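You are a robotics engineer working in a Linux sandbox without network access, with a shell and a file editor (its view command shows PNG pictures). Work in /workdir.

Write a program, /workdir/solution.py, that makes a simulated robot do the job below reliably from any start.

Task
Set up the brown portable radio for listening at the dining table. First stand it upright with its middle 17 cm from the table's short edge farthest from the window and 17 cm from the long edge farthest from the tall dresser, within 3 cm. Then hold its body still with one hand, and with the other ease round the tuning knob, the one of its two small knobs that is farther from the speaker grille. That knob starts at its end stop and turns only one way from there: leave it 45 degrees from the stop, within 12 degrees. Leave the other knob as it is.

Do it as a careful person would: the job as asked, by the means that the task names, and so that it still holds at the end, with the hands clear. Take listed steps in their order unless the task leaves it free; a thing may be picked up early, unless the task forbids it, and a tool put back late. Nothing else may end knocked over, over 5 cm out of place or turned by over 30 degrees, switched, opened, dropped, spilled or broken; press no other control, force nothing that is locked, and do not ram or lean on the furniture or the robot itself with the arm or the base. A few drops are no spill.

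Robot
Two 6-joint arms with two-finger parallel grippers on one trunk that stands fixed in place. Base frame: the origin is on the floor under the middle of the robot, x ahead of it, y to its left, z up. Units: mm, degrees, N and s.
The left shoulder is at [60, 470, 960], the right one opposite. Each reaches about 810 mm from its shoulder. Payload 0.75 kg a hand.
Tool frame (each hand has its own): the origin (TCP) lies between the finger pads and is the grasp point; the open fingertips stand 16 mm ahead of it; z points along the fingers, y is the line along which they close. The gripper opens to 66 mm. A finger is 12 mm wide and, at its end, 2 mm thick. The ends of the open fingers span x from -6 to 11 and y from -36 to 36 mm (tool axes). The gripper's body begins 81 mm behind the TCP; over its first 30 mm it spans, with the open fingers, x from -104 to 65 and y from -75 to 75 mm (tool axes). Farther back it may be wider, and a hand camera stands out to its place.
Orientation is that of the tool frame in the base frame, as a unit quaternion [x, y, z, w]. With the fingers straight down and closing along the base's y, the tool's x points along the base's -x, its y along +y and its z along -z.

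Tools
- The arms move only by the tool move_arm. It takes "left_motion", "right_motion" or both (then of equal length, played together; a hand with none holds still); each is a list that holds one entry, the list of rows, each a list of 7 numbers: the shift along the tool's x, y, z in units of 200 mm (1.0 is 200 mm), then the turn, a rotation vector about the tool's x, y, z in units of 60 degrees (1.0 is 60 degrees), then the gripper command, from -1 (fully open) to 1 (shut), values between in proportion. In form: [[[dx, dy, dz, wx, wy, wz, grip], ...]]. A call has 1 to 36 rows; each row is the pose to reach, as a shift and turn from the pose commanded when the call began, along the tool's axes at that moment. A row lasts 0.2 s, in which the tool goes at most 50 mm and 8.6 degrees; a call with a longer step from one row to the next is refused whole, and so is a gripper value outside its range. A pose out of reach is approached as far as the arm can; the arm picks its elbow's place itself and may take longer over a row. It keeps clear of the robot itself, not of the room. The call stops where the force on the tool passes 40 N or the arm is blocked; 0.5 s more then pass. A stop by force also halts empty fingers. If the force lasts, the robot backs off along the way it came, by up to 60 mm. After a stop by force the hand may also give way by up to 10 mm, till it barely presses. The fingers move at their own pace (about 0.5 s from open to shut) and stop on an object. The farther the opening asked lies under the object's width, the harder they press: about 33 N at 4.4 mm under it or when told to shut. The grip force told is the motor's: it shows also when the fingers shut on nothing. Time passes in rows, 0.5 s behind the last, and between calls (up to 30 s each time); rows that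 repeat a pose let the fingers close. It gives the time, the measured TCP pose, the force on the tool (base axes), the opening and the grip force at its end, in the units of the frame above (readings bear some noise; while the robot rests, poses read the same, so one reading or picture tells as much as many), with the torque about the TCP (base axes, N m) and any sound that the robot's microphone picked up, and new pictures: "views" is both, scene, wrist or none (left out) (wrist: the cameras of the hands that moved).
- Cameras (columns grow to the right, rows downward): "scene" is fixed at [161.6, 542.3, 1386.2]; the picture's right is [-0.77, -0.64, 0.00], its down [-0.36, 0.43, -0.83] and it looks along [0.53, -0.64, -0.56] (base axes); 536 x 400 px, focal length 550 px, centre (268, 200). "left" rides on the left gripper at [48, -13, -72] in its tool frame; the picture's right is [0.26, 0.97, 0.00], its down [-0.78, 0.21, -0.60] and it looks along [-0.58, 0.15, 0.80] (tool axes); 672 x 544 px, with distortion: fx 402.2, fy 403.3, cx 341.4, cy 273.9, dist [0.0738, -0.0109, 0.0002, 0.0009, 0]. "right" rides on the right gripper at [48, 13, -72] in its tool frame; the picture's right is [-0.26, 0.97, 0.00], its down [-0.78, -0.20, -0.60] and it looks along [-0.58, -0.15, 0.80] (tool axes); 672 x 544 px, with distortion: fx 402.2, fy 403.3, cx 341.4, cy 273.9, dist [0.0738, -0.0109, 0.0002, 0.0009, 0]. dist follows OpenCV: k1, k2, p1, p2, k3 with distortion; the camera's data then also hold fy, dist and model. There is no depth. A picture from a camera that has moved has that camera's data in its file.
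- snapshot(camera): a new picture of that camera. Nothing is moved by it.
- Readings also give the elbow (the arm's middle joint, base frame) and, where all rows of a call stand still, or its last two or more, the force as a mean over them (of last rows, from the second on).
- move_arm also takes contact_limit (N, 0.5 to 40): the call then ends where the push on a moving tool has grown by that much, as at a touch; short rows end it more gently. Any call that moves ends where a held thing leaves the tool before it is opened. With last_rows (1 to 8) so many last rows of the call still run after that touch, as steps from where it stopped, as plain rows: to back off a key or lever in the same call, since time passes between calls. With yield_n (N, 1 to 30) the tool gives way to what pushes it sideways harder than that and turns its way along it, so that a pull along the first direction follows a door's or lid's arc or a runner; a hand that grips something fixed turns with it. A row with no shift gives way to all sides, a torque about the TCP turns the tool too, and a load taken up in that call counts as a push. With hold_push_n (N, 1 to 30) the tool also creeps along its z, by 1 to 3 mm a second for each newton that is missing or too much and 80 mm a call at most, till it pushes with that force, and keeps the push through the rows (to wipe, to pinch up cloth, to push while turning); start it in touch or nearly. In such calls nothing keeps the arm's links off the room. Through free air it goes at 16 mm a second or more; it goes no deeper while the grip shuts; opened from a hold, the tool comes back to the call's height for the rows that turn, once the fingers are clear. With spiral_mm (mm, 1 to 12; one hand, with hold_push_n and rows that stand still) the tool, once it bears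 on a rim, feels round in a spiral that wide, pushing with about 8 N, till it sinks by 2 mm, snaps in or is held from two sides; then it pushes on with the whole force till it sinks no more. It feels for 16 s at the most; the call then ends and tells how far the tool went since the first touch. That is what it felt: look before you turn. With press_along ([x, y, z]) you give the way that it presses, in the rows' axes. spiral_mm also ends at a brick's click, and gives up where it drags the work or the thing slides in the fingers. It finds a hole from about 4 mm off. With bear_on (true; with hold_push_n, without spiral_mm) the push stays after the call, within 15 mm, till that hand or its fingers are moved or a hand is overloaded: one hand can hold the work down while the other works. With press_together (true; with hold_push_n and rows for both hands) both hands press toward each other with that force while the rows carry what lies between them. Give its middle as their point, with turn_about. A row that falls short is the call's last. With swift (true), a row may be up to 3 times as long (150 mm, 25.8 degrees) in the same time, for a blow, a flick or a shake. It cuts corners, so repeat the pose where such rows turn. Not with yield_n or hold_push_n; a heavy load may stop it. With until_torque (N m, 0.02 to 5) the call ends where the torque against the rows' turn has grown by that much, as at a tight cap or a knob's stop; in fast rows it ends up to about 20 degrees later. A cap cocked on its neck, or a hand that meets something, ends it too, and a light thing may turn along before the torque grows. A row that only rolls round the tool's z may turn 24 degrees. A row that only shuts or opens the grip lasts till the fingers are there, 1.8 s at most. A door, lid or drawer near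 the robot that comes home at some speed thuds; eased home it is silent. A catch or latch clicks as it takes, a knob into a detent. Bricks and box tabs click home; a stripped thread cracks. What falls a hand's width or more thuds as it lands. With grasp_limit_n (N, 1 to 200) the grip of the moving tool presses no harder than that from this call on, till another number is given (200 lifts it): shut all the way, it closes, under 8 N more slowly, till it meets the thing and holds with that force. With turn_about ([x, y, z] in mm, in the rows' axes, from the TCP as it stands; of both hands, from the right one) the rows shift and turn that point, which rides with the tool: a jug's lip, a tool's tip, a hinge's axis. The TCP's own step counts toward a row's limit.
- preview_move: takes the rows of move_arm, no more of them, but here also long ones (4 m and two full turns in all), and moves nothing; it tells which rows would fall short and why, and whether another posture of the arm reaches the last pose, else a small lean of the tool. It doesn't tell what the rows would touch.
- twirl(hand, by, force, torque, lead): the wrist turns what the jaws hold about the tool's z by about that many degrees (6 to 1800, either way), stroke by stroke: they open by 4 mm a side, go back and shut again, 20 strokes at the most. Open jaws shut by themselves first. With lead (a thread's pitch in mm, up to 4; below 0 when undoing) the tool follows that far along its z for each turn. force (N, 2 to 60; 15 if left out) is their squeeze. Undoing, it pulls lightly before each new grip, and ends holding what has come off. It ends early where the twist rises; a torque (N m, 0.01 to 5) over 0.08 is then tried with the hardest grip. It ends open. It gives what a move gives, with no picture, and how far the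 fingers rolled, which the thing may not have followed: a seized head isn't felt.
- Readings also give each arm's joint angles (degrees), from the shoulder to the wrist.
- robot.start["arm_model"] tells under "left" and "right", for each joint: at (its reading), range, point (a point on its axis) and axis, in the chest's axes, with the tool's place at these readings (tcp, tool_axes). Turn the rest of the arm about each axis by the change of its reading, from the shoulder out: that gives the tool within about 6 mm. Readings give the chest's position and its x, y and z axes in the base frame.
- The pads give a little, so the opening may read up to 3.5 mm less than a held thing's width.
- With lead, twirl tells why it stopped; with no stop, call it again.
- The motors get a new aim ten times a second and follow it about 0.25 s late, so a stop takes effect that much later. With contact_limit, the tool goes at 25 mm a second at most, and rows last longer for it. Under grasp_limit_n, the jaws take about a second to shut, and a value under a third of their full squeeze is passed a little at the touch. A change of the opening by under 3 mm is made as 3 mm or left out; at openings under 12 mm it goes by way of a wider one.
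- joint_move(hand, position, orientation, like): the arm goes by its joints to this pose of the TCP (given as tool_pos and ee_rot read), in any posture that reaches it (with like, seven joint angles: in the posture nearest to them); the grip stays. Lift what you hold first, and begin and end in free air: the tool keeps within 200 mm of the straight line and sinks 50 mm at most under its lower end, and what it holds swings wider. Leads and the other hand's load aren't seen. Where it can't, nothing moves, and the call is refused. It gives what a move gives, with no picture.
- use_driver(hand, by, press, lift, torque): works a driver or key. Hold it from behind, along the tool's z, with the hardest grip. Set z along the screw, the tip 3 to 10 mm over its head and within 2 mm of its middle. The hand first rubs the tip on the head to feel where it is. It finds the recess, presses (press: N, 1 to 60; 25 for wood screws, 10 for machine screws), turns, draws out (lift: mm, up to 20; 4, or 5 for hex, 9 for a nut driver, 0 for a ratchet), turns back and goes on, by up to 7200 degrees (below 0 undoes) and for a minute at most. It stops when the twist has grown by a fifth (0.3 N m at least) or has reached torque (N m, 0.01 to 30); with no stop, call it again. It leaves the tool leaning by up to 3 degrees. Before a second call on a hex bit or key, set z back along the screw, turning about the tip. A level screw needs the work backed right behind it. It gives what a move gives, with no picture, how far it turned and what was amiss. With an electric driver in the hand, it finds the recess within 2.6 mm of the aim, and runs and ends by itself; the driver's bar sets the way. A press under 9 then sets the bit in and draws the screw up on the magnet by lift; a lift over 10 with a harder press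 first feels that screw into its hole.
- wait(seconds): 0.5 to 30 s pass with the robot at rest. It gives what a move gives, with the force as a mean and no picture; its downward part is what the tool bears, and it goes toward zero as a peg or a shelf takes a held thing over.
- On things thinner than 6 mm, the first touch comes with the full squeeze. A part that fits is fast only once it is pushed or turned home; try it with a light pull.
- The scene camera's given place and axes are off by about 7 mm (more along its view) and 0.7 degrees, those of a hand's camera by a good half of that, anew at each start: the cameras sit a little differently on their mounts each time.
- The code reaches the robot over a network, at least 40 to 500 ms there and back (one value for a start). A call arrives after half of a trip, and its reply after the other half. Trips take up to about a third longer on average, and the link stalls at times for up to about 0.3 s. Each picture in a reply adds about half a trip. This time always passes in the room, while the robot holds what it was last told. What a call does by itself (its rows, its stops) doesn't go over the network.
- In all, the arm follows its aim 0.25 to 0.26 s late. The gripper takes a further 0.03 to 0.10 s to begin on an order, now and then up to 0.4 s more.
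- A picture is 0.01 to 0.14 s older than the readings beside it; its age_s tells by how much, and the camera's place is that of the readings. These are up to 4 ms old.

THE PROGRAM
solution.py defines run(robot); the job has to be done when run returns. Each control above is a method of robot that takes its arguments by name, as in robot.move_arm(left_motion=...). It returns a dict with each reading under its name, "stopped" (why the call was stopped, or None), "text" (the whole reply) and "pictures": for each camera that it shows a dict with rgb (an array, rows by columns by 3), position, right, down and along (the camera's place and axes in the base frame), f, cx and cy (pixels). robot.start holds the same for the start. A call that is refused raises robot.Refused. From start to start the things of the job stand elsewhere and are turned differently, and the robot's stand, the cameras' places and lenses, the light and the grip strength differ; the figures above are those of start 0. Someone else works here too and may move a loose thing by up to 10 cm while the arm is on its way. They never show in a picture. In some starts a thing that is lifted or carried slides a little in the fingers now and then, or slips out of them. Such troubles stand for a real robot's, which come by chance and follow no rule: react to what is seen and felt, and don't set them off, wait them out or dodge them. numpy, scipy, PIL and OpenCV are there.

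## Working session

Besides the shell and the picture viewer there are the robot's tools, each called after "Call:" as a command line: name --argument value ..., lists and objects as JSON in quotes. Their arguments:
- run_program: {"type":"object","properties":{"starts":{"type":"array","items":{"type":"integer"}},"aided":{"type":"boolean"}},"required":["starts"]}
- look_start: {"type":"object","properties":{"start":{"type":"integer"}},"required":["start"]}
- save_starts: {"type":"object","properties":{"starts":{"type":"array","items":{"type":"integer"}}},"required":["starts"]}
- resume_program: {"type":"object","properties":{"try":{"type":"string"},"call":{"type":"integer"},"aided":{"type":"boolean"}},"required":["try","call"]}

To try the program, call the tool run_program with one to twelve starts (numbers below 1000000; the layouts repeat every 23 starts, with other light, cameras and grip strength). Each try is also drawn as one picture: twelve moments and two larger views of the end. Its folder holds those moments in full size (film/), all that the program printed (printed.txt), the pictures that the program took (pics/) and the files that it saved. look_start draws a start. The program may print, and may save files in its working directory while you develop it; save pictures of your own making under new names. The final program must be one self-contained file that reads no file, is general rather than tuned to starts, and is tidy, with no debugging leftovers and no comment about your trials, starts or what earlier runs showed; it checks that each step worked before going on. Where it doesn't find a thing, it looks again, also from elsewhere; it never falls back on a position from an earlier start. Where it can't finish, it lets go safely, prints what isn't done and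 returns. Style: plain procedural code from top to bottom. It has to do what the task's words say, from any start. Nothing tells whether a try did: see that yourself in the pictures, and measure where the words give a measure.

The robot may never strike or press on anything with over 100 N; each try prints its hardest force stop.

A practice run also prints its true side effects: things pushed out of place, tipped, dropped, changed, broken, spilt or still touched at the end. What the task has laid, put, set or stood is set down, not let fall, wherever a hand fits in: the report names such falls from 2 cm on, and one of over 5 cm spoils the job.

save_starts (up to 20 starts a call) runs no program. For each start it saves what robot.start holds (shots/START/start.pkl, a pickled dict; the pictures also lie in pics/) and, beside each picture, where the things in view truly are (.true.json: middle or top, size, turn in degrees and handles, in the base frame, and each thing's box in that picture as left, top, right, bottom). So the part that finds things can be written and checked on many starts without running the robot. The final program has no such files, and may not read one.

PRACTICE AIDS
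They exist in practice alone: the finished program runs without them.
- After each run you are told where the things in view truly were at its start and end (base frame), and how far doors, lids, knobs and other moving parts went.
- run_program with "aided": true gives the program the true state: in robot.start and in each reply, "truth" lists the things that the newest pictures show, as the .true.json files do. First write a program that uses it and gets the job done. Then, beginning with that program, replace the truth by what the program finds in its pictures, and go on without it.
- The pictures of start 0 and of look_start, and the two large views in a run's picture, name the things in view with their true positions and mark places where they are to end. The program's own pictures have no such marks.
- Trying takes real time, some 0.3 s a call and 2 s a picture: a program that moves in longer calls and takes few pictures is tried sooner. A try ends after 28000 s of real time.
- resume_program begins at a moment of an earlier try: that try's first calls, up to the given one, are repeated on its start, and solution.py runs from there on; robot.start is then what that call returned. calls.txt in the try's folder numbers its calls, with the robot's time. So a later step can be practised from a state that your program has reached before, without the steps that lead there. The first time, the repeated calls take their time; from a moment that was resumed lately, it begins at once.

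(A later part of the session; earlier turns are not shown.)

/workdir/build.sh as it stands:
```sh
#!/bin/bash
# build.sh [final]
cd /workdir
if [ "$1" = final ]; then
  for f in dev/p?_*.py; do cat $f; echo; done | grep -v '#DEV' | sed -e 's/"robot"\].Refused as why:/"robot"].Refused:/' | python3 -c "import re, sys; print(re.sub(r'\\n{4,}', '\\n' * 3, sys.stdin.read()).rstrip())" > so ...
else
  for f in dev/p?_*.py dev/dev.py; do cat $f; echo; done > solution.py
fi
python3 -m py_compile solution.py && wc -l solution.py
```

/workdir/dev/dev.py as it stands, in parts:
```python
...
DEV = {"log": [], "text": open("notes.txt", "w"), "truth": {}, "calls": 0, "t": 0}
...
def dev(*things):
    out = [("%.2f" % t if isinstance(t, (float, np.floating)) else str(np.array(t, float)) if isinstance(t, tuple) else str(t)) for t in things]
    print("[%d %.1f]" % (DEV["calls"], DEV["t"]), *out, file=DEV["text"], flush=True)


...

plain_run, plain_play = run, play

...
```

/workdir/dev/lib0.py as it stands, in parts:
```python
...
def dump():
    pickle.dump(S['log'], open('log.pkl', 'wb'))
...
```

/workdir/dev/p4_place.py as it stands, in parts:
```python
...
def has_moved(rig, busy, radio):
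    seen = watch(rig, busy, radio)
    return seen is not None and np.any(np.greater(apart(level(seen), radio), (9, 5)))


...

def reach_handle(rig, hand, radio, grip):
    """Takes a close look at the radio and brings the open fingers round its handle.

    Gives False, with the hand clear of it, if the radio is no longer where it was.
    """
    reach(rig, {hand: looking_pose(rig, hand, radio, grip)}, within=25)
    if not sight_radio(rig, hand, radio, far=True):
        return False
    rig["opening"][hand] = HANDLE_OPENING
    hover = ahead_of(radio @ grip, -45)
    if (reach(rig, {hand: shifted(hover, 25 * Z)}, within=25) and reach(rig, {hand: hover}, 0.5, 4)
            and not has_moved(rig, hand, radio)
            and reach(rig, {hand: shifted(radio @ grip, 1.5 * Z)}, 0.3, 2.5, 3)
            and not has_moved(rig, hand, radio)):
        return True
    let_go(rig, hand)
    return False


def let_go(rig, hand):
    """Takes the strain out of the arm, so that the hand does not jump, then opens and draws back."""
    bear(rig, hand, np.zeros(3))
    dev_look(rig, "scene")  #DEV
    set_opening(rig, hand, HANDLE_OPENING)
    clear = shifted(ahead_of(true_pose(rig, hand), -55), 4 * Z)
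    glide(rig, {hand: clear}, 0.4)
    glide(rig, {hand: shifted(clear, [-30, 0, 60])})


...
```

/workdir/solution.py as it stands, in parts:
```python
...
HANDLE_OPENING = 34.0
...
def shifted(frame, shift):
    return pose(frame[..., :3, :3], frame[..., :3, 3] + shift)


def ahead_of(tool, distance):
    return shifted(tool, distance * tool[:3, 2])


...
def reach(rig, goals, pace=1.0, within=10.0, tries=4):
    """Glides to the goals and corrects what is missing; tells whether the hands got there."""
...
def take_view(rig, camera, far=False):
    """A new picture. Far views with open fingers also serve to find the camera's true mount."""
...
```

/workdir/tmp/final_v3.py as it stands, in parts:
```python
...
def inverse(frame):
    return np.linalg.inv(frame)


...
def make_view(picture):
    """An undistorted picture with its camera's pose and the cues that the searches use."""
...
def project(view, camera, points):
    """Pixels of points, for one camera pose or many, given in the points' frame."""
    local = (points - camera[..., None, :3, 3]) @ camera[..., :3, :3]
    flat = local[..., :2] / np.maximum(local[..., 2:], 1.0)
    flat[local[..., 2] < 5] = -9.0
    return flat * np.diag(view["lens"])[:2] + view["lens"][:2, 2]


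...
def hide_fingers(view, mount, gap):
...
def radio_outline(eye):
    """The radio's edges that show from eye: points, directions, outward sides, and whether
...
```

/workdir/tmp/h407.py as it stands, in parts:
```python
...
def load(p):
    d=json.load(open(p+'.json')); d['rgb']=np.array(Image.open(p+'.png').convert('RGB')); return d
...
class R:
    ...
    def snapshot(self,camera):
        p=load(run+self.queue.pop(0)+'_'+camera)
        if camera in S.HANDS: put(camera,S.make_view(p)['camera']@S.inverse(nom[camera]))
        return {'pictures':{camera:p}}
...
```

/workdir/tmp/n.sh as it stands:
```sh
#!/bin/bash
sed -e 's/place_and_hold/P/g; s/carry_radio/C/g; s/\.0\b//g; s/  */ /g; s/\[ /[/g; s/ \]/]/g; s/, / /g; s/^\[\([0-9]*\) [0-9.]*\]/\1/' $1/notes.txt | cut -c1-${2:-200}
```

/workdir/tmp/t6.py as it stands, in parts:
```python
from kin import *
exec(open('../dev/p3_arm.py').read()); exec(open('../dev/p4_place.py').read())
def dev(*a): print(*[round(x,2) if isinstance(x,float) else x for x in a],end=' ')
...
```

```bash
cd /workdir && cp -r dev tmp/dev_v3 && python3 - <<'EOF'
p='dev/p4_place.py'
s=open(p).read()
i=s.index('def reach_handle'); j=s.index('def let_go')
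print(s[i:j])
old=s[s.index('    rig["opening"][hand] = HANDLE_OPENING\n    hover ='):s.index('            and not has_moved(rig, hand, radio)\n            and reach')]
new='''    hover = ahead_of(radio @ grip, -45)
    seen = reach(rig, {hand: shifted(hover, 30 * Z)}, within=25) and sight_handle(rig, hand, radio)
    rig["opening"][hand] = HANDLE_OPENING
    if (seen and reach(rig, {hand: hover}, 0.5, 4)
'''
s=s.replace(old,new)
s=s.replace('''            and not has_moved(rig, hand, radio)):
        return True''','''            and not has_moved(rig, hand, radio)):
        dev_top(rig, hand, radio, "grip")  #DEV
        return True''')
open(p,'w').write(s)
s=open('dev/dev.py').read()
s=s.replace('plain_run, plain_play = run, play','''def dev_top(rig, hand, radio, tag):
    view = take_view(rig, hand)
    DEV["log"][-1].update(tag=tag, radio=radio, camera=view["camera"], mount=view["mount"], hand=hand)
    return True


def sight_handle(rig, hand, radio):  # STANDIN
    return dev_top(rig, hand, radio, "above")  # STANDIN


plain_run, plain_play = run, play''')
open('dev/dev.py','w').write(s)
EOF
./build.sh; grep -n "def reach_handle" -A 24 solution.py
```

```text
def reach_handle(rig, hand, radio, grip):
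    """Takes a close look at the radio and brings the open fingers round its handle.

    Gives False, with the hand clear of it, if the radio is no longer where it was.
    """
    reach(rig, {hand: looking_pose(rig, hand, radio, grip)}, within=25)
    if not sight_radio(rig, hand, radio, far=True):
        return False
    rig["opening"][hand] = HANDLE_OPENING
    hover = ahead_of(radio @ grip, -45)
    if (reach(rig, {hand: shifted(hover, 25 * Z)}, within=25) and reach(rig, {hand: hover}, 0.5, 4)
            and not has_moved(rig, hand, radio)
            and reach(rig, {hand: shifted(radio @ grip, 1.5 * Z)}, 0.3, 2.5, 3)
            and not has_moved(rig, hand, radio)):
        return True
    let_go(rig, hand)
    return False



1247 solution.py
860:def reach_handle(rig, hand, radio, grip):
861-    """Takes a close look at the radio and brings the open fingers round its handle.
862-
863-    Gives False, with the hand clear of it, if the radio is no longer where it was.
864-    """
865-    reach(rig, {hand: looking_pose(rig, hand, radio, grip)}, within=25)
866-    if not sight_radio(rig, hand, radio, far=True):
867-        return False
868-    hover = ahead_of(radio @ grip, -45)
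869-    seen = reach(rig, {hand: shifted(hover, 30 * Z)}, within=25) and sight_handle(rig, hand, radio)
870-    rig["opening"][hand] = HANDLE_OPENING
871-    if (seen and reach(rig, {hand: hover}, 0.5, 4)
872-            and not has_moved(rig, hand, radio)
873-            and reach(rig, {hand: shifted(radio @ grip, 1.5 * Z)}, 0.3, 2.5, 3)
874-            and not has_moved(rig, hand, radio)):
875-        dev_top(rig, hand, radio, "grip")  #DEV
876-        return True
877-    let_go(rig, hand)
878-    return False
879-
880-
881-def let_go(rig, hand):
882-    """Takes the strain out of the arm, so that the hand does not jump, then opens and draws back."""
883-    bear(rig, hand, np.zeros(3))
884-    dev_look(rig, "scene")  #DEV
```

Call:
run_program --starts '[402,407,408,403,406,412,413,414,415,416,417,418]' --aided true

```text
start 402: the program ran to its end; ended at 162 s after 99 calls; force stops 0; side effects: none; picture: runs/040_start402/film.png
truly, at the start (base frame, mm): radio middle [581.0, -3.0, 856.0], turned -90.0 degrees; dining table top [1096.0, 247.0, 760.0], turned -135.0 degrees; radio tuning knob middle [529.0, -102.0, 816.0], turned to 0.0 degrees (shut 0.0, open 270.0); radio volume knob middle [529.0, -55.0, 816.0], turned to 0.0 degrees (shut 0.0, open 270.0)
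truly, at the end (base frame, mm): radio middle [489.0, 41.0, 856.0], turned -49.0 degrees; radio tuning knob middle [516.0, -67.0, 816.0], turned to 44.5 degrees (shut 0.0, open 270.0)
truly, parts that move: radio tuning knob turns from 0 (shut) to 270 (open) degrees: 0 at the start, 0 to 44.5 on the way, 44.5 at the end; radio volume knob turns from 0 (shut) to 270 (open) degrees: 0 at the start, 0 to 0 on the way, 0 at the end
Done: the radio stands 4 mm from its place, with its tuning knob turned.

start 407: the program ran to its end; ended at 161 s after 95 calls; force stops 0; side effects: none; picture: runs/040_start407/film.png
truly, at the start (base frame, mm): radio middle [636.0, 170.0, 856.0], turned -90.0 degrees; dining table top [1096.0, 318.0, 760.0], turned -135.0 degrees; radio tuning knob middle [585.0, 72.0, 816.0], turned to 0.0 degrees (shut 0.0, open 270.0)
truly, at the end (base frame, mm): radio middle [483.0, 110.0, 856.0], turned -61.0 degrees; dining table top [1096.0, 318.0, 760.0], turned -135.0 degrees; radio tuning knob middle [487.0, -2.0, 816.0], turned to 46.0 degrees (shut 0.0, open 270.0)
truly, parts that move: radio tuning knob turns from 0 (shut) to 270 (open) degrees: 0 at the start, 0 to 46 on the way, 46 at the end; radio volume knob turns from 0 (shut) to 270 (open) degrees: 0 at the start, 0 to 0 on the way, 0 at the end
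Done: the radio stands 3 mm from its place, with its tuning knob turned.

start 408: the program ran to its end; ended at 155 s after 99 calls; force stops 0; side effects: none; picture: runs/040_start408/film.png
truly, at the start (base frame, mm): radio middle [523.0, 28.0, 856.0], turned -90.0 degrees; radio tuning knob middle [471.0, -71.0, 816.0], turned to 0.0 degrees (shut 0.0, open 270.0); radio volume knob middle [471.0, -24.0, 816.0], turned to 0.0 degrees (shut 0.0, open 270.0)
truly, at the end (base frame, mm): radio middle [530.0, 138.0, 856.0], turned -45.0 degrees; radio tuning knob middle [563.0, 31.0, 816.0], turned to 45.7 degrees (shut 0.0, open 270.0)
truly, parts that move: radio tuning knob turns from 0 (shut) to 270 (open) degrees: 0 at the start, 0 to 45.9 on the way, 45.7 at the end; radio volume knob turns from 0 (shut) to 270 (open) degrees: 0 at the start, 0 to 0.9 on the way, 0 at the end
Done: the radio stands 7 mm from its place, with its tuning knob turned.

start 403: the program ran to its end; ended at 194 s after 115 calls; force stops 0; side effects: none; picture: runs/040_start403/film.png
truly, at the start (base frame, mm): radio middle [537.0, -1.0, 856.0], turned -90.0 degrees; dining table top [1061.0, 141.0, 760.0], turned -135.0 degrees; radio tuning knob middle [485.0, -100.0, 816.0], turned to 0.0 degrees (shut 0.0, open 270.0); radio volume knob middle [485.0, -53.0, 816.0], turned to 0.0 degrees (shut 0.0, open 270.0)
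truly, at the end (base frame, mm): radio middle [452.0, -78.0, 856.0], turned -83.0 degrees; radio tuning knob middle [412.0, -182.0, 816.0], turned to 46.5 degrees (shut 0.0, open 270.0); radio volume knob middle [407.0, -136.0, 816.0], turned to 0.0 degrees (shut 0.0, open 270.0)
truly, parts that move: radio tuning knob turns from 0 (shut) to 270 (open) degrees: 0 at the start, 0 to 46.5 on the way, 46.5 at the end; radio volume knob turns from 0 (shut) to 270 (open) degrees: 0 at the start, 0 to 0 on the way, 0 at the end
Done: the radio stands 11 mm from its place, with its tuning knob turned.

start 406: the program ran to its end; ended at 321 s after 169 calls; force stops 0; side effects: none; picture: runs/040_start406/film.png
truly, at the start (base frame, mm): radio middle [567.0, 22.0, 856.0], turned -90.0 degrees; radio tuning knob middle [516.0, -77.0, 816.0], turned to 0.0 degrees (shut 0.0, open 270.0); radio volume knob middle [516.0, -30.0, 816.0], turned to 0.0 degrees (shut 0.0, open 270.0)
truly, at the end (base frame, mm): radio middle [454.0, -136.0, 856.0], turned -55.0 degrees; radio tuning knob middle [470.0, -247.0, 816.0], turned to 45.2 degrees (shut 0.0, open 270.0); radio volume knob middle [442.0, -209.0, 816.0], turned to 0.0 degrees (shut 0.0, open 270.0)
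truly, parts that move: radio tuning knob turns from 0 (shut) to 270 (open) degrees: 0 at the start, 0 to 45.2 on the way, 45.2 at the end; radio volume knob turns from 0 (shut) to 270 (open) degrees: 0 at the start, 0 to 0 on the way, 0 at the end
Done: the radio stands 4 mm from its place, with its tuning knob turned.

start 412: the program ran to its end; ended at 130 s after 89 calls; force stops 0; side effects: none; picture: runs/040_start412/film.png
truly, at the start (base frame, mm): radio middle [503.0, 191.0, 856.0], turned -90.0 degrees; radio tuning knob middle [451.0, 92.0, 816.0], turned to 0.0 degrees (shut 0.0, open 270.0); radio volume knob middle [451.0, 139.0, 816.0], turned to 0.0 degrees (shut 0.0, open 270.0)
truly, at the end (base frame, mm): radio middle [458.0, 66.0, 856.0], turned -69.0 degrees; radio tuning knob middle [445.0, -44.0, 816.0], turned to 45.0 degrees (shut 0.0, open 270.0)
truly, parts that move: radio tuning knob turns from 0 (shut) to 270 (open) degrees: 0 at the start, 0 to 45 on the way, 45 at the end; radio volume knob turns from 0 (shut) to 270 (open) degrees: 0 at the start, 0 to 0 on the way, 0 at the end
Done: the radio stands 7 mm from its place, with its tuning knob turned.

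start 413: the program ran to its end; ended at 134 s after 90 calls; force stops 0; side effects: none; picture: runs/040_start413/film.png
truly, at the start (base frame, mm): radio middle [568.0, 91.0, 856.0], turned -90.0 degrees; dining table top [1061.0, 283.0, 760.0], turned -135.0 degrees; radio tuning knob middle [517.0, -8.0, 816.0], turned to 0.0 degrees (shut 0.0, open 270.0); radio volume knob middle [517.0, 39.0, 816.0], turned to 0.0 degrees (shut 0.0, open 270.0)
truly, at the end (base frame, mm): radio middle [454.0, 70.0, 856.0], turned -58.0 degrees; dining table top [1061.0, 283.0, 760.0], turned -135.0 degrees; radio tuning knob middle [462.0, -41.0, 816.0], turned to 44.6 degrees (shut 0.0, open 270.0)
truly, parts that move: radio tuning knob turns from 0 (shut) to 270 (open) degrees: 0 at the start, 0 to 44.6 on the way, 44.6 at the end; radio volume knob turns from 0 (shut) to 270 (open) degrees: 0 at the start, 0 to 0 on the way, 0 at the end
Done: the radio stands 6 mm from its place, with its tuning knob turned.

start 414: the program ran to its end; ended at 214 s after 122 calls; force stops 1, the hardest at 40 N; side effects: none; picture: runs/040_start414/film.png
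truly, at the start (base frame, mm): radio middle [600.0, 59.0, 856.0], turned -90.0 degrees; dining table top [1096.0, 318.0, 760.0], turned -135.0 degrees; radio tuning knob middle [548.0, -40.0, 816.0], turned to 0.0 degrees (shut 0.0, open 270.0); radio volume knob middle [548.0, 7.0, 816.0], turned to 0.0 degrees (shut 0.0, open 270.0)
truly, at the end (base frame, mm): radio middle [487.0, 109.0, 856.0], turned -63.0 degrees; radio tuning knob middle [486.0, -2.0, 816.0], turned to 45.2 degrees (shut 0.0, open 270.0)
truly, parts that move: radio tuning knob turns from 0 (shut) to 270 (open) degrees: 0 at the start, 0 to 45.2 on the way, 45.2 at the end; radio volume knob turns from 0 (shut) to 270 (open) degrees: 0 at the start, 0 to 0 on the way, 0 at the end
Done: the radio stands 1 mm from its place, with its tuning knob turned.

start 415: the program ran to its end; ended at 151 s after 95 calls; force stops 0; side effects: none; picture: runs/040_start415/film.png
truly, at the start (base frame, mm): radio middle [523.0, -64.0, 856.0], turned -90.0 degrees; dining table top [1061.0, 283.0, 760.0], turned -135.0 degrees; radio tuning knob middle [472.0, -163.0, 816.0], turned to 0.0 degrees (shut 0.0, open 270.0); radio volume knob middle [472.0, -116.0, 816.0], turned to 0.0 degrees (shut 0.0, open 270.0); cordless phone middle [738.0, -322.0, 773.0], turned -95.0 degrees
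truly, at the end (base frame, mm): radio middle [459.0, 69.0, 856.0], turned -47.0 degrees; radio tuning knob middle [488.0, -38.0, 816.0], turned to 44.1 degrees (shut 0.0, open 270.0)
truly, parts that move: radio tuning knob turns from 0 (shut) to 270 (open) degrees: 0 at the start, 0 to 44.1 on the way, 44.1 at the end; radio volume knob turns from 0 (shut) to 270 (open) degrees: 0 at the start, 0 to 0 on the way, 0 at the end
Done: the radio stands 5 mm from its place, with its tuning knob turned.

start 416: the program ran to its end; ended at 236 s after 163 calls; force stops 0; side effects: none; picture: runs/040_start416/film.png
truly, at the start (base frame, mm): radio middle [600.0, -22.0, 856.0], turned -90.0 degrees; dining table top [1061.0, 283.0, 760.0], turned -135.0 degrees; radio tuning knob middle [548.0, -121.0, 816.0], turned to 0.0 degrees (shut 0.0, open 270.0); radio volume knob middle [548.0, -74.0, 816.0], turned to 0.0 degrees (shut 0.0, open 270.0)
truly, at the end (base frame, mm): radio middle [452.0, 76.0, 856.0], turned -69.0 degrees; radio tuning knob middle [439.0, -34.0, 816.0], turned to 45.1 degrees (shut 0.0, open 270.0)
truly, parts that move: radio tuning knob turns from 0 (shut) to 270 (open) degrees: 0 at the start, 0 to 45.1 on the way, 45.1 at the end; radio volume knob turns from 0 (shut) to 270 (open) degrees: 0 at the start, 0 to 0 on the way, 0 at the end
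Done: the radio stands 3 mm from its place, with its tuning knob turned.

start 417: the program ran to its end; ended at 134 s after 86 calls; force stops 0; side effects: none; picture: runs/040_start417/film.png
truly, at the start (base frame, mm): radio middle [477.0, 182.0, 856.0], turned -90.0 degrees; dining table top [1096.0, 318.0, 760.0], turned -135.0 degrees; radio tuning knob middle [426.0, 84.0, 816.0], turned to 0.0 degrees (shut 0.0, open 270.0); radio volume knob middle [426.0, 130.0, 816.0], turned to 0.0 degrees (shut 0.0, open 270.0)
truly, at the end (base frame, mm): radio middle [494.0, 107.0, 856.0], turned -57.0 degrees; radio tuning knob middle [504.0, -4.0, 816.0], turned to 43.5 degrees (shut 0.0, open 270.0)
truly, parts that move: radio tuning knob turns from 0 (shut) to 270 (open) degrees: 0 at the start, 0 to 43.5 on the way, 43.5 at the end; radio volume knob turns from 0 (shut) to 270 (open) degrees: 0 at the start, 0 to 0 on the way, 0 at the end
Done: the radio stands 6 mm from its place, with its tuning knob turned.

start 418: the program ran to its end; ended at 132 s after 90 calls; force stops 0; side effects: none; picture: runs/040_start418/film.png
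truly, at the start (base frame, mm): radio middle [531.0, 116.0, 856.0], turned -90.0 degrees; dining table top [1061.0, 283.0, 760.0], turned -135.0 degrees; radio tuning knob middle [480.0, 17.0, 816.0], turned to 0.0 degrees (shut 0.0, open 270.0); radio volume knob middle [480.0, 64.0, 816.0], turned to 0.0 degrees (shut 0.0, open 270.0)
truly, at the end (base frame, mm): radio middle [458.0, 78.0, 856.0], turned -74.0 degrees; dining table top [1061.0, 283.0, 760.0], turned -135.0 degrees; radio tuning knob middle [435.0, -31.0, 816.0], turned to 45.7 degrees (shut 0.0, open 270.0)
truly, parts that move: radio tuning knob turns from 0 (shut) to 270 (open) degrees: 0 at the start, 0 to 45.7 on the way, 45.7 at the end; radio volume knob turns from 0 (shut) to 270 (open) degrees: 0 at the start, 0 to 0 on the way, 0 at the end
Done: the radio stands 5 mm from its place, with its tuning knob turned.
```

```bash
cd /workdir && cp tmp/final_v3.py solution.py
```

```text
(no output)
```

```bash
cd /workdir && grep -h -B2 -A1 "stopped" runs/040_start414/notes.txt | cut -c1-210; cat > tmp/top0.py <<'EOF'
import sys, glob, pickle, numpy as np
out=[]
for d in sorted(glob.glob(sys.argv[1])):
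    for e in pickle.load(open(d+'/log.pkl','rb')):
        if e['tag'] in ('above','grip'):
            h=e['hand']; out.append(dict(name=d[-3:]+':%d'%e['call'],tag=e['tag'],hand=h,pic=e['pictures'][h],radio=e['radio'],camera=e['camera'],mount=e['mount'],gap=e['r'][h+'_finger_gap'],pos=e['r'][h+'_tool_pos'],rot=e['r'][h+'_ee_rot']))
for t in ('above','grip'): pickle.dump([o for o in out if o['tag']==t],open(sys.argv[2]+t+'.pkl','wb'))
print(len(out))
EOF
python3 tmp/top0.py 'runs/040*' tmp/t40
cat > tmp/toplib.py <<'EOF'
import sys, pickle, numpy as np, cv2
from PIL import Image
np.set_printoptions(precision=1, suppress=True, linewidth=200)
def view_of(S,e):
    v=S.make_view(e['pic']); v['camera']=e['camera']; v['mount']=e['mount']; S.hide_fingers(v,e['mount'],e['gap']); return v
def draw(S,e,v,cams,text='',size=(400,324)):
    im=cv2.undistort(np.ascontiguousarray(e['pic']['rgb'][...,:3]),v['lens'],np.array(e['pic']['dist'])).copy()
    for cam,col in zip(cams,((255,0,255),(0,255,0))[-len(cams):]):
        for q in S.project(v,cam,S.radio_outline(cam[:3,3])[0]): cv2.circle(im,tuple(int(round(x)) for x in q.clip(-999,9999)),3,col,-1)
    cv2.putText(im,e['name']+' '+text,(10,530),0,0.9,(255,255,0),2)
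    return cv2.resize(im,size,interpolation=cv2.INTER_AREA)
def sheet(ims,path,W=5):
    ims=ims+[np.zeros_like(ims[0])]*(-len(ims)%W)
    Image.fromarray(np.vstack([np.hstack(ims[i:i+W]) for i in range(0,len(ims),W)])).save(path)
EOF
python3 - <<'EOF'
import sys; sys.path.insert(0,'tmp')
from toplib import *
import final_v3 as S
E=pickle.load(open('tmp/t40above.pkl','rb')); print(len(E))
sheet([draw(S,e,view_of(S,e),[S.inverse(e['radio'])@e['camera']]) for e in E[:20]],'tmp/top.png')
EOF
```

```text
[38 61.8]   set_opening<let_go l n=1 [484. 103. 942.] err [0. 0. 0.] 0.0 tau [ 0.5  1.3 -0.2] F4 lead [0. 0. 0.] sag [-0.2 -0.5  0. ] gap 34 q [58, 42, 64, -56, 79, 20]  ["left hand out of reach, approached as 
[39 64.4]   let_go l n=7 [449.  79. 975.] err [ 3.6 -1.5 -2.8] 2.0 tau [-0.4  9.3 -5.9] F20 lead [-0.7  2.8  2.4] sag [-0.6 -1.1  3.7] gap 36 q [62, 42, 57, -54, 88, 16]  
[40 66.1]   let_go l n=4 [441.  80. 964.] err [ 25.6  -0.1 -73.8] 4.0 tau [ 0.4  2.9 -1.8] F6 lead [0. 0. 0.] sag [-0.2 -1.2  0.4] gap 36 q [62, 42, 58, -52, 88, 16] stopped in row 5 (left hand): the force on t
[41 70.9]   look_round l n=18 [ 159.  221. 1145.] err [-0.6  1.2 -5.4] 1.9 tau [-0.3  2.7  1. ] F12 lead [ 1.3 -0.3 -0.6] sag [ 1.4 -1.4 -0.8] gap 66 q [74, -25, 100, -7, 91, 19]  
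60
30
```

View /workdir/tmp/top.png

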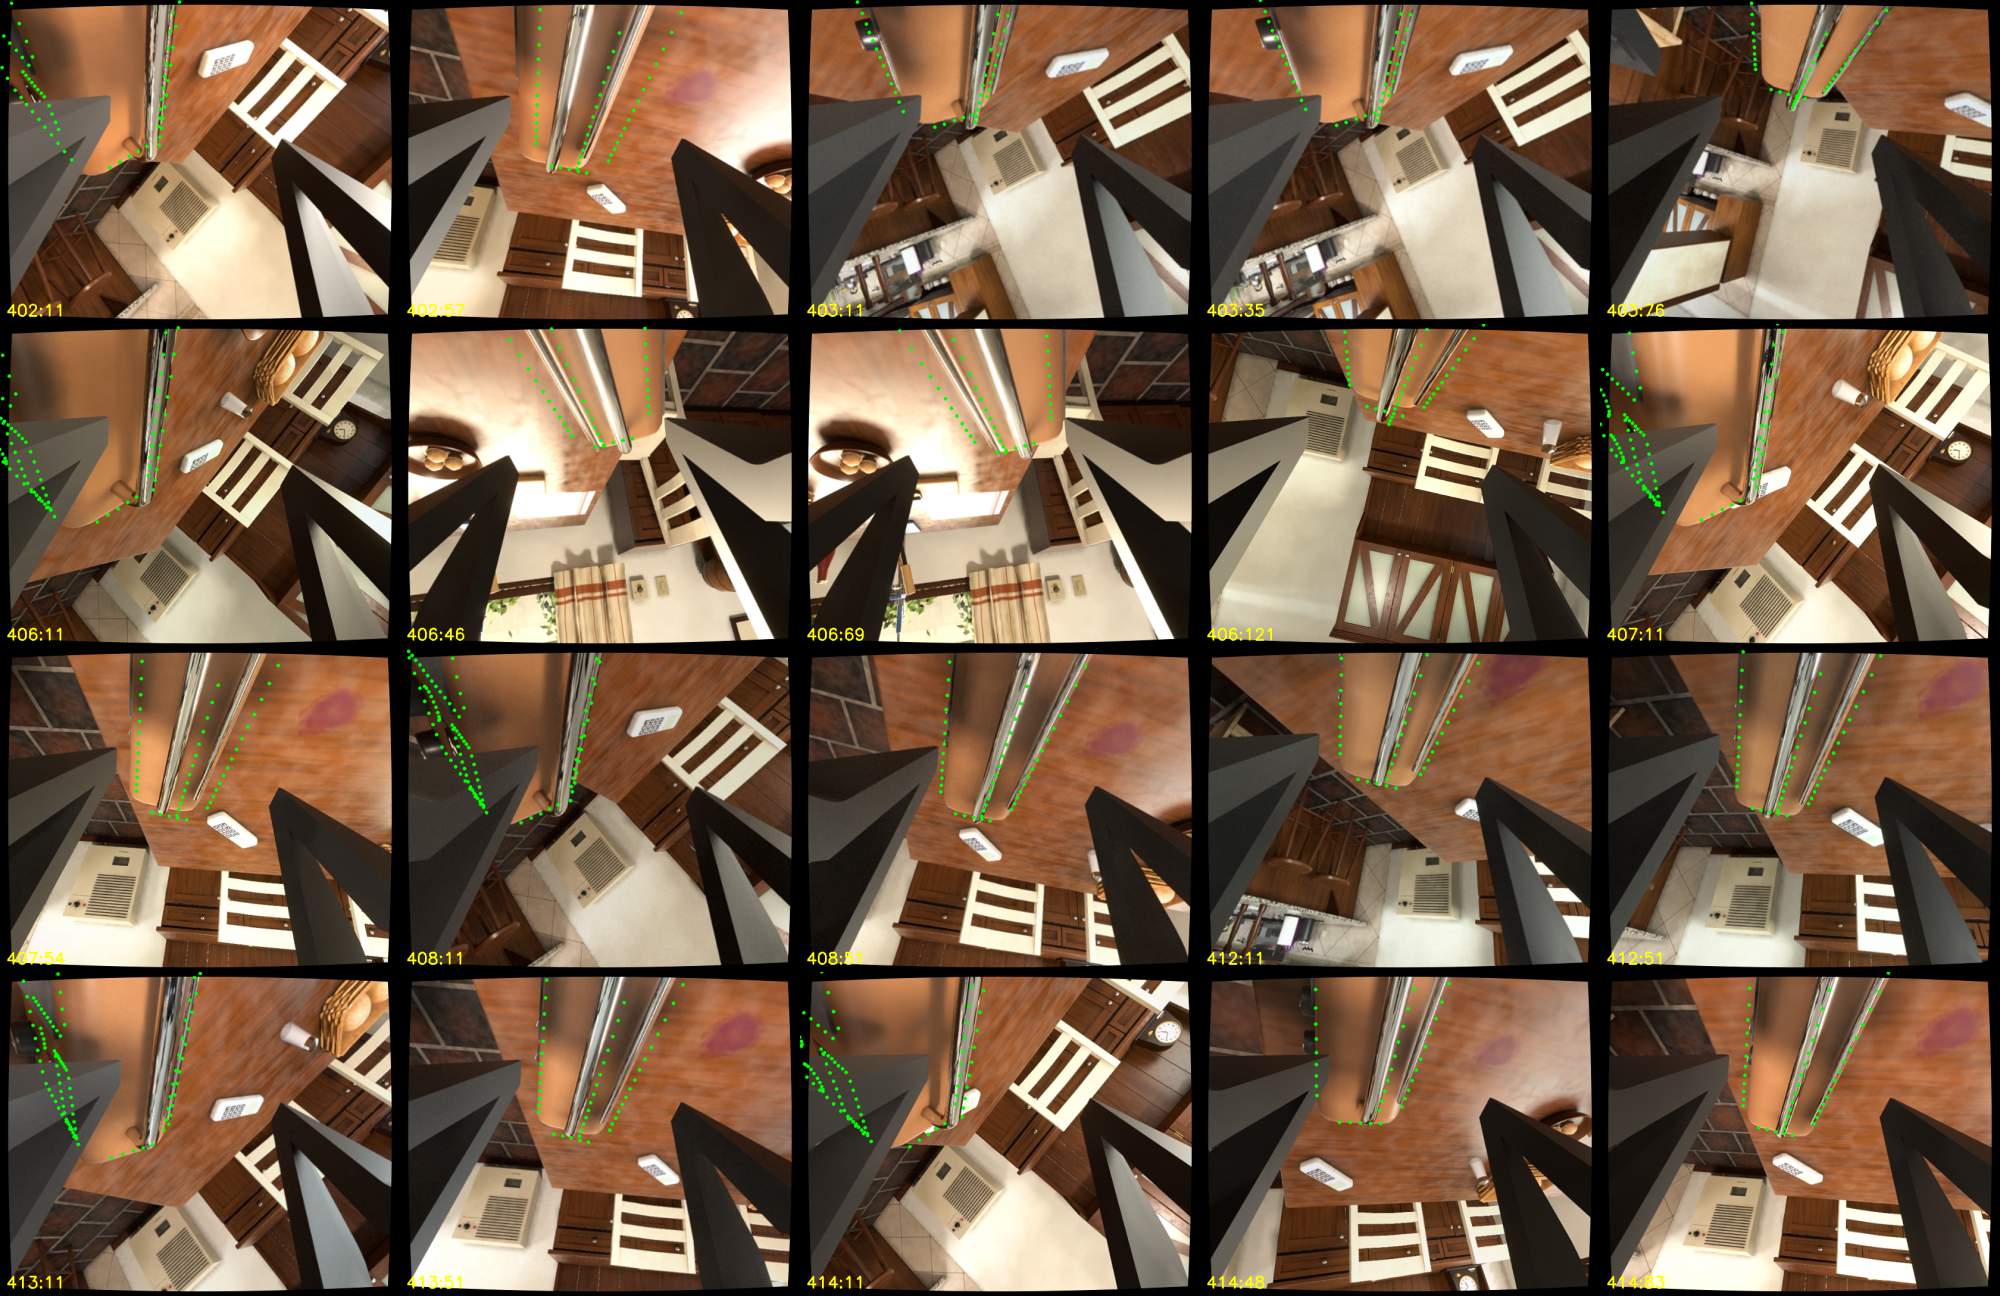

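```bash
cd /workdir && bash tmp/n.sh runs/040_start414 400 | awk '$1>=7 && $1<=44' | grep -v "search\|corner\|locate\|watch" | cut -c1-330 | awk '$1>=28 || /plan|survey/' 
```

```text
7 survey [597.1 55.9] 0.11 goal [483.6 106.2] off [113.4 -50.2]
7 plan 76.01 left [55 15] [483.6 106.2] 47.50
28 hoist l n=7 [530. 75. 959.] err [-1.1 -1.5 -1.1] 0.5 tau [-0.8 7.8 -2.2] F19 lead [-0.1 4.2 -0.2] sag [0.3 0.8 0.1] gap 9 q [54 41 63 -58 63 9] 
29 truth [533 77 875] 31.00 2 776.00 [532 79 963] [0 0]
30 hoist l n=7 [511. 89. 959.] err [1.5 0.6 -1.3] 0.3 tau [-1.2 7.8 -1.4] F24 lead [-0.2 4.1 -0.4] sag [0.3 0.8 0.1] gap 9 q [56 41 63 -58 71 15] 
31 truth [514 92 876] 40.00 2 776.00 [512 93 964] [0 0]
32 hoist l n=7 [487. 101. 960.] err [-0.3 0. -1.] 0.2 tau [-0.5 7.3 -3.3] F14 lead [-0.2 3.8 -0.6] sag [0.3 0.8 0.1] gap 9 q [58 41 63 -57 79 19] 
33 truth [489 103 876] 47.00 1 777.00 [488 104 964] [0 0]
34 hoist l n=2 [487. 100. 959.] err [0.4 -2. 3.7] 0.5 tau [-0.3 5.8 0.3] F26 lead [-0.1 3.3 0.1] sag [0.3 0.8 0.1] gap 9 q [58 41 63 -57 79 20] 
35 hoist l n=2 [486. 102. 956.] err [-0.9 -0.4 1.] 0.3 tau [-0.3 6.2 0.5] F29 lead [-0. 3.4 0.4] sag [0.3 0.8 0.1] gap 9 q [58 41 63 -57 79 20] 
36 bear<let_go l n=2 [486. 103. 955.] err [0.1 0.9 -1.6] 0.4 tau [0.5 1.8 -0.9] F3 lead [0.2 2. -0.] sag [0.3 0.8 0.1] gap 9 q [58 41 64 -57 79 21] 
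37 bear<let_go l n=2 [487. 104. 952.] err [1.2 1.5 -2.3] 0.3 tau [0.9 -0.5 -1.3] F12 lead [0.1 1. 0.] sag [0.3 0.8 0.1] gap 9 q [57 41 64 -57 79 21] 
38 set_opening<let_go l n=1 [484. 103. 942.] err [0. 0. 0.] 0 tau [0.5 1.3 -0.2] F4 lead [0. 0. 0.] sag [-0.2 -0.5 0.] gap 34 q [58 42 64 -56 79 20] ["left hand out of reach approached as far as the arm can: row 1 (row 1: the arm can't take that pose from this posture; short by 0 mm and 3 degrees)"]
39 let_go l n=7 [449. 79. 975.] err [3.6 -1.5 -2.8] 2 tau [-0.4 9.3 -5.9] F20 lead [-0.7 2.8 2.4] sag [-0.6 -1.1 3.7] gap 36 q [62 42 57 -54 88 16] 
40 let_go l n=4 [441. 80. 964.] err [25.6 -0.1 -73.8] 4 tau [0.4 2.9 -1.8] F6 lead [0. 0. 0.] sag [-0.2 -1.2 0.4] gap 36 q [62 42 58 -52 88 16] stopped in row 5 (left hand): the force on the tool passed its limit at 40 N (the readings are from after the stop); the commanded pose is now the measured one ['stopped in row 5 (left h
41 look_round l n=18 [159. 221. 1145.] err [-0.6 1.2 -5.4] 1.9 tau [-0.3 2.7 1.] F12 lead [1.3 -0.3 -0.6] sag [1.4 -1.4 -0.8] gap 66 q [74 -25 100 -7 91 19] 
41 look_round r n=18 [161. -219. 1146.] err [0.9 1.5 -3.9] 0.9 tau [-0.3 -1.3 -0.6] F7 lead [-1.2 -0.3 -0.1] sag [-1. 0.2 0.1] gap 66 q [72 -24 98 -5 91 18] 
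42 truth [433 81 856] 48.00 0 760.00 [433 81 944] [0]
43 truth [433 81 856] 48.00 0 760.00 [433 81 944] [0]
44 truth [433 81 856] 48.00 0 760.00 [433 81 944] [0]
44 survey [429.6 75.7] 48.16 goal [484.6 102.] off [-55. -26.2]
44 plan 29.09 left [15 15] [484.6 102.] 27.50
44 looking [10.2 45. 0.]
```

```bash
cd /workdir && grep -H "out of reach" runs/*/notes.txt runs/*/printed.txt | sed -e 's/ err .* q \[/ q [/' -e 's/hand out of reach, approached as far as the arm can//' -e "s/the arm can't take that pose from this posture/CANT/" | cut -c1-260 | head -30; grep -h -A3 "out of reach" runs/02[1-4]*/notes.txt | sed -e 's/  */ /g' | cut -c1-175 | head -14
```

```text
runs/017_start100/notes.txt:[3 3.3]   run l n=8 [ 353.  386. 1102.] q [16, -10, 93, 0, 97, 16]  ['right : row 10 (row 10: joint 5 at its end (1 is at the shoulder); short by 21.0 mm and 1.0 degrees)']
runs/017_start100/notes.txt:[3 3.3]   run r n=8 [ 297.  -21. 1088.] q [62, 44, 16, 0, 121, 62]  ['right : row 10 (row 10: joint 5 at its end (1 is at the shoulder); short by 21.0 mm and 1.0 degrees)']
runs/017_start102/notes.txt:[3 4.3]   run l n=8 [ 391.  375. 1095.] q [16, -2, 86, 0, 96, 16]  ['right : row 9 (row 9: the arm is stretched; short by 15.0 mm and 0.0 degrees)']
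runs/017_start102/notes.txt:[3 4.3]   run r n=8 [ 303.  -18. 1077.] q [62, 46, 13, 0, 121, 61]  ['right : row 9 (row 9: the arm is stretched; short by 15.0 mm and 0.0 degrees)']
runs/017_start110/notes.txt:[3 3.3]   run l n=8 [ 331.  271. 1097.] q [36, -4, 88, 0, 97, 36]  ['right : row 9 (row 9: the arm is stretched; short by 18.0 mm and 1.0 degrees)']
runs/017_start110/notes.txt:[3 3.3]   run r n=8 [ 300.  -17. 1085.] q [62, 46, 12, 0, 122, 62]  ['right : row 9 (row 9: the arm is stretched; short by 18.0 mm and 1.0 degrees)']
runs/021_start245/notes.txt:[103 159.1]   reach l n=20 [ 269.  -41. 1072.] q [73, 45, 18, -16, 108, 26]  ['left : row 15 (row 15: the arm is stretched; short by 5.0 mm and 0.0 degrees)']
runs/021_start245/notes.txt:[104 160.4]   reach l n=6 [ 268.  -42. 1075.] q [73, 47, 14, -16, 110, 25]  ['left : row 3 (row 3: the arm is stretched; short by 6.0 mm and 1.0 degrees)']
runs/021_start245/notes.txt:[105 161.7]   reach l n=6 [ 269.  -44. 1067.] q [73, 48, 14, -16, 110, 25]  ['left : row 3 (row 3: the arm is stretched; short by 8.0 mm and 1.0 degrees)']
runs/021_start245/notes.txt:[106 163.2]   reach l n=6 [ 260.  -51. 1056.] q [74, 48, 17, -16, 108, 27]  ['left : row 4 (row 4: the arm is stretched; short by 20.0 mm and 1.0 degrees)']
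runs/021_start245/notes.txt:[107 164.1]   look_round l n=15 [ 260.  -50. 1061.] q [74, 49, 14, -16, 110, 26]  ['left : row 1 (row 1: the arm is stretched; short by 10.0 mm and 0.0 degrees)']
runs/021_start245/notes.txt:[107 164.1]   look_round r n=15 [ 157. -222. 1147.] q [73, -25, 99, -6, 92, 18]  ['left : row 1 (row 1: the arm is stretched; short by 10.0 mm and 0.0 degrees)']
runs/021_start245/notes.txt:[111 167.8]   look_round l n=11 [ 260.  -50. 1054.] q [74, 49, 15, -16, 109, 26]  ['left : row 2 (row 2: the arm is stretched; short by 13.0 mm and 1.0 degrees)']
runs/021_start245/notes.txt:[111 167.8]   look_round r n=11 [ 157. -221. 1147.] q [73, -25, 99, -6, 92, 18]  ['left : row 2 (row 2: the arm is stretched; short by 13.0 mm and 1.0 degrees)']
runs/040_start414/notes.txt:[38 61.8]   set_opening<let_go l n=1 [484. 103. 942.] q [58, 42, 64, -56, 79, 20]  ["left : row 1 (row 1: CANT; short by 0.0 mm and 3.0 degrees)"]
runs/023_start245/printed.txt:right : row 13 (row 13: joint 4, 6 at its end (1 is at the shoulder); short by 10.0 mm and 4.0 degrees)
runs/024_start245/printed.txt:{'stopped': None, 't': 206.3, 'left_tool_pos': [441.2, -105.4, 929.0], 'left_ee_rot': [0.455, 0.788, -0.207, 0.36], 'left_ft_force': [7.9, -10.0, 1.1], 'left_wrist_torque': [0.26, 0.28, -0.08], 'left_finger_gap': 7.3, 'left_finger
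[103 159.1] reach l n=20 [ 269. -41. 1072.] err [-31.5 111.6 22.9] 6.4 tau [ 0.1 -1.9 0.6] F21 lead [-0. -9.8 -6.4] sag [-0.1 -9. -6.6] gap 66 q [73, 45, 18, -16, 108, 26] ['l
[104 160.4] reach l n=6 [ 268. -42. 1075.] err [-33.1 110.8 26. ] 6.5 tau [-0.5 -1.9 0.8] F11 lead [ -0.7 -14.4 -3.8] sag [ -0.5 -13.6 -4. ] gap 66 q [73, 47, 14, -16, 110, 25
[105 161.7] reach l n=6 [ 269. -44. 1067.] err [-32.3 108.3 17.8] 6.4 tau [ 0.1 1.8 -0.8] F8 lead [ -0.9 -18.3 -2.4] sag [ -0.9 -19. -2.2] gap 66 q [73, 48, 14, -16, 110, 25] 
[106 163.2] reach l n=6 [ 260. -51. 1056.] err [-40.8 101.5 7.2] 6.0 tau [-0.6 -2. 0.7] F17 lead [ 0.1 -25.4 -6.7] sag [ 0.4 -24.6 -6.9] gap 66 q [74, 48, 17, -16, 108, 27] ['
[107 164.1] look_round l n=15 [ 260. -50. 1061.] err [ 99.9 -270.3 -89.2] 15.6 tau [ 0.6 -0.9 0.5] F3 lead [ 2.8 -9.8 -4.6] sag [ 2.6 -9.4 -4.7] gap 66 q [74, 49, 14, -16, 110
[107 164.1] look_round r n=15 [ 157. -222. 1147.] err [-3. -1.8 -3.3] 1.1 tau [ 0.1 -1.6 2.2] F8 lead [-1.4 -1. -1.5] sag [-1.5 -0.4 -2. ] gap 66 q [73, -25, 99, -6, 92, 18] [
[108 164.1] truth [456.0, -130.0, 856.0] 35.00 0 760.00 [456.0, -130.0, 944.0] [0.0, 0.0]
[109 164.1] truth [456.0, -130.0, 856.0] 35.00 0 760.00 [456.0, -130.0, 944.0] [0.0, 0.0]
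[110 164.1] truth [456.0, -130.0, 856.0] 35.00 0 760.00 [456.0, -130.0, 944.0] [0.0, 0.0]
--
[111 167.8] look_round l n=11 [ 260. -50. 1054.] err [ 70.4 -190.4 -115.7] 18.7 tau [-0.6 4.6 -2.2] F8 lead [-0.5 7.5 -3.4] sag [-0.3 5.6 -2.9] gap 66 q [74, 49, 15, -16, 109,
[111 167.8] look_round r n=11 [ 157. -221. 1147.] err [-33.4 -80.8 -22.8] 29.0 tau [ 0.2 -1.3 -2.3] F14 lead [ 2.9 -18.9 -22.3] sag [ 2.8 -18.3 -21.8] gap 66 q [73, -25, 99, -
[112 167.8] truth [456.0, -130.0, 856.0] 35.00 0 760.00 [456.0, -130.0, 944.0] [0.0, 0.0]
[113 167.8] truth [456.0, -130.0, 856.0] 35.00 0 760.00 [456.0, -130.0, 944.0] [0.0, 0.0]
```

```bash
cd /workdir && cat > solution.py <<'EOF'
def show(r):
    print(" | ".join(l for l in r["text"].split("\n") if not l.startswith(("chest", "right", "left joints"))))
def run(robot):
    show(robot.start)
    robot.snapshot(camera="left")
    g = 1 - 2 * 34 / 66
    if robot.start["left_finger_gap"] < 20:
        show(robot.move_arm(left_motion=[[[0, 0, 0, 0, 0, 0, 1]] * 2]))
    for _ in range(2):
        show(robot.move_arm(left_motion=[[[0, 0, 0, 0, 0, 0, g]] * 2]))
    robot.snapshot(camera="left")
    robot.snapshot(camera="right")
EOF
```

```text
(no output)
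```

Call:
resume_program --try "040_start414" --call 38

```text
start 414: the program ran to its end; ended at 66 s after 5 calls; force stops 0; side effects: none; picture: runs/041_start414/film.png
truly, at the start (base frame, mm): radio middle [600.0, 59.0, 856.0], turned -90.0 degrees; dining table top [1096.0, 318.0, 760.0], turned -135.0 degrees; radio tuning knob middle [548.0, -40.0, 816.0], turned to 0.0 degrees (shut 0.0, open 270.0); radio volume knob middle [548.0, 7.0, 816.0], turned to 0.0 degrees (shut 0.0, open 270.0)
truly, at the end (base frame, mm): radio middle [480.0, 103.0, 856.0], turned -42.0 degrees; radio tuning knob middle [520.0, -1.0, 816.0], turned to 0.0 degrees (shut 0.0, open 270.0); radio volume knob middle [485.0, 30.0, 816.0], turned to 0.0 degrees (shut 0.0, open 270.0)
truly, parts that move: radio tuning knob turns from 0 (shut) to 270 (open) degrees: 0 at the start, 0 to 0 on the way, 0 at the end; radio volume knob turns from 0 (shut) to 270 (open) degrees: 0 at the start, 0 to 0 on the way, 0 at the end
t: 61.8 | left_tool_pos: [487.0, 101.7, 946.5] | left_ee_rot: [0.382, 0.804, 0.376, 0.257] | left_ft_force: [2.0, -4.0, -0.5] | left_mean force: [0.58, -1.29, -1.21] | left_wrist_torque: [-0.04, 0.14, 0.17] | left_finger_gap: 34.2 | left_finger_force: 0.1 | left_joint angles: [57.5, 41.9, 0.0, 63.7, -55.6, 79.2, 20.3] | left_elbow: [192.0, 264.0, 1144.0] | left hand out of reach, approached as far as the arm can: row 1 (row 1: the arm can't take that pose from this posture; short by 0.0 mm and 3.0 degrees)
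t: 63.5 | left_tool_pos: [487.0, 101.7, 946.5] | left_ee_rot: [0.382, 0.804, 0.376, 0.257] | left_ft_force: [1.6, -3.2, -1.0] | left_mean force: [1.72, -3.39, -0.72] | left_wrist_torque: [-0.04, 0.16, 0.18] | left_finger_gap: 34.2 | left_finger_force: 0.0 | left_joint angles: [57.5, 41.9, 0.0, 63.7, -55.6, 79.2, 20.3] | left_elbow: [192.0, 264.0, 1144.0]
t: 64.6 | left_tool_pos: [487.0, 101.7, 946.5] | left_ee_rot: [0.382, 0.804, 0.376, 0.257] | left_ft_force: [2.3, -3.0, -0.3] | left_mean force: [1.88, -3.37, -0.62] | left_wrist_torque: [-0.05, 0.14, 0.18] | left_finger_gap: 34.2 | left_finger_force: 0.1 | left_joint angles: [57.5, 41.9, 0.0, 63.7, -55.6, 79.2, 20.3] | left_elbow: [192.0, 264.0, 1144.0]
```

Call:
resume_program --try "040_start414" --call 37

```text
start 414: the program ran to its end; ended at 66 s after 6 calls; force stops 0; side effects: none; picture: runs/042_start414/film.png
truly, at the start (base frame, mm): radio middle [600.0, 59.0, 856.0], turned -90.0 degrees; dining table top [1096.0, 318.0, 760.0], turned -135.0 degrees; radio tuning knob middle [548.0, -40.0, 816.0], turned to 0.0 degrees (shut 0.0, open 270.0); radio volume knob middle [548.0, 7.0, 816.0], turned to 0.0 degrees (shut 0.0, open 270.0)
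truly, at the end (base frame, mm): radio middle [480.0, 103.0, 856.0], turned -42.0 degrees; radio tuning knob middle [520.0, -1.0, 816.0], turned to 0.0 degrees (shut 0.0, open 270.0); radio volume knob middle [485.0, 30.0, 816.0], turned to 0.0 degrees (shut 0.0, open 270.0)
truly, parts that move: radio tuning knob turns from 0 (shut) to 270 (open) degrees: 0 at the start, 0 to 0 on the way, 0 at the end; radio volume knob turns from 0 (shut) to 270 (open) degrees: 0 at the start, 0 to 0 on the way, 0 at the end
t: 59.5 | left_tool_pos: [490.1, 102.3, 957.1] | left_ee_rot: [0.377, 0.8, 0.381, 0.271] | left_ft_force: [-6.8, 8.6, -0.4] | left_wrist_torque: [0.12, 0.08, 0.28] | left_finger_gap: 9.4 | left_finger_force: 33.1 | left_joint angles: [57.4, 41.2, 0.0, 63.7, -57.1, 79.2, 20.8] | left_elbow: [190.0, 266.0, 1145.9]
t: 61.1 | left_tool_pos: [490.1, 102.3, 956.8] | left_ee_rot: [0.379, 0.799, 0.381, 0.27] | left_ft_force: [-8.2, 11.0, -1.6] | left_mean force: [-8.07, 10.65, -1.07] | left_wrist_torque: [0.17, 0.01, 0.28] | left_finger_gap: 9.4 | left_finger_force: 33.2 | left_joint angles: [57.4, 41.2, 0.0, 63.7, -57.1, 79.2, 20.6] | left_elbow: [191.1, 266.1, 1146.0]
t: 63.5 | left_tool_pos: [487.2, 101.8, 946.6] | left_ee_rot: [0.382, 0.804, 0.376, 0.258] | left_ft_force: [6.0, -10.3, 1.1] | left_mean force: [2.85, -4.51, -0.98] | left_wrist_torque: [0.0, 0.18, 0.21] | left_finger_gap: 34.2 | left_finger_force: 0.1 | left_joint angles: [57.5, 41.9, 0.0, 63.7, -55.6, 79.2, 20.3] | left_elbow: [191.9, 264.0, 1144.0] | left hand out of reach, approached as far as the arm can: row 1 (row 1: the arm can't take that pose from this posture; short by 0.0 mm and 3.0 degrees)
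t: 64.7 | left_tool_pos: [487.2, 101.8, 946.6] | left_ee_rot: [0.382, 0.804, 0.376, 0.258] | left_ft_force: [5.7, -10.2, -0.2] | left_mean force: [5.93, -10.33, 0.77] | left_wrist_torque: [0.03, 0.15, 0.21] | left_finger_gap: 34.2 | left_finger_force: 0.0 | left_joint angles: [57.5, 41.9, 0.0, 63.7, -55.6, 79.2, 20.3] | left_elbow: [191.9, 264.0, 1144.0]
```

```bash
cd /workdir && cp tmp/final_v3.py solution.py
```

```text
(no output)
```

```bash
cd /workdir && python3 -c "
from PIL import Image, ImageDraw
import glob
names=sorted(glob.glob('runs/042_start414/pics/*.png'))+[p for p in sorted(glob.glob('runs/040_start414/film/*.png')) if 60<=int(p.split('_')[-1][:-5])<=70]
print(names)
im=Image.new('RGB',(len(names)*448,363))
for i,n in enumerate(names):
    im.paste(Image.open(n).convert('RGB').resize((448,363)),(i*448,0))
im.save('tmp/k4.png')
"; python3 - <<'EOF'
import re,glob,numpy as np
num=r'-?\d+\.?\d*'
out=[]
for d in sorted(glob.glob('/workdir/runs/01[578]*')+glob.glob('/workdir/runs/02[58]*')+glob.glob('/workdir/runs/040*')):
    L=open(d+'/notes.txt').read().split('\n'); lean=None; prev=None; T=None
    for i,l in enumerate(L):
        if ' plan ' in l: lean=re.findall(num,l.split('[')[2])[0]
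        if 'hoist' in l: T=1
        if 'set_opening<let_go' in l and T:
            p=lambda s:np.array(re.findall(num,s.split('[')[2])[:3],float)
            a=[x for x in L[:i] if ' n=' in x][-1]; b=[x for x in L[i+1:] if ' n=' in x][0]
            out.append((int(float(lean)),int((p(l)-p(a))[2]),re.findall(r'gap (\d+)',b)[0])); T=None
out.sort(); print(len(out),' '.join('%d:%+d%s'%(a,b,'' if g=='34' else '/g'+g) for a,b,g in out))
EOF
```

```text
['runs/042_start414/pics/048_left.png', 'runs/042_start414/pics/053_left.png', 'runs/042_start414/pics/054_right.png', 'runs/040_start414/film/04_64s.png']
99 0:-1 0:-1 0:+0 0:+0 0:+0 0:+0 0:+0 0:+0 0:+0 0:+0 0:+1 0:+1 0:+1 0:+1 0:+1 0:+1 0:+2 0:+3 5:-1 5:+0 5:+0 5:+0 10:+0 10:+0 10:+0 10:+0 10:+0 10:+0 10:+0 10:+0 15:-2 15:+0 15:+0 15:+0 20:+0 20:+0 20:+0 20:+6 25:+0 25:+1 30:+0 30:+0 30:+0 30:+0 35:-1 35:+0 35:+1 35:+5 40:+0 40:+0 40:+4 40:+4 45:+0 45:+0 45:+0 45:+1 45:+1 45:+1 45:+1 45:+1 45:+1 45:+2 45:+2 45:+3 45:+4 50:+0 50:+0 50:+0 50:+0 50:+0 50:+0 50:+0 50:+1 50:+1 50:+2 50:+2 50:+2 50:+3 50:+3 50:+4 50:+5 50:+6 50:+9 55:-10/g36 55:+0 55:+0 55:+1 55:+1 55:+4 60:-1 60:-1 60:-1 60:+0 60:+0 60:+0 60:+0 60:+1/g33 60:+1 60:+2
```

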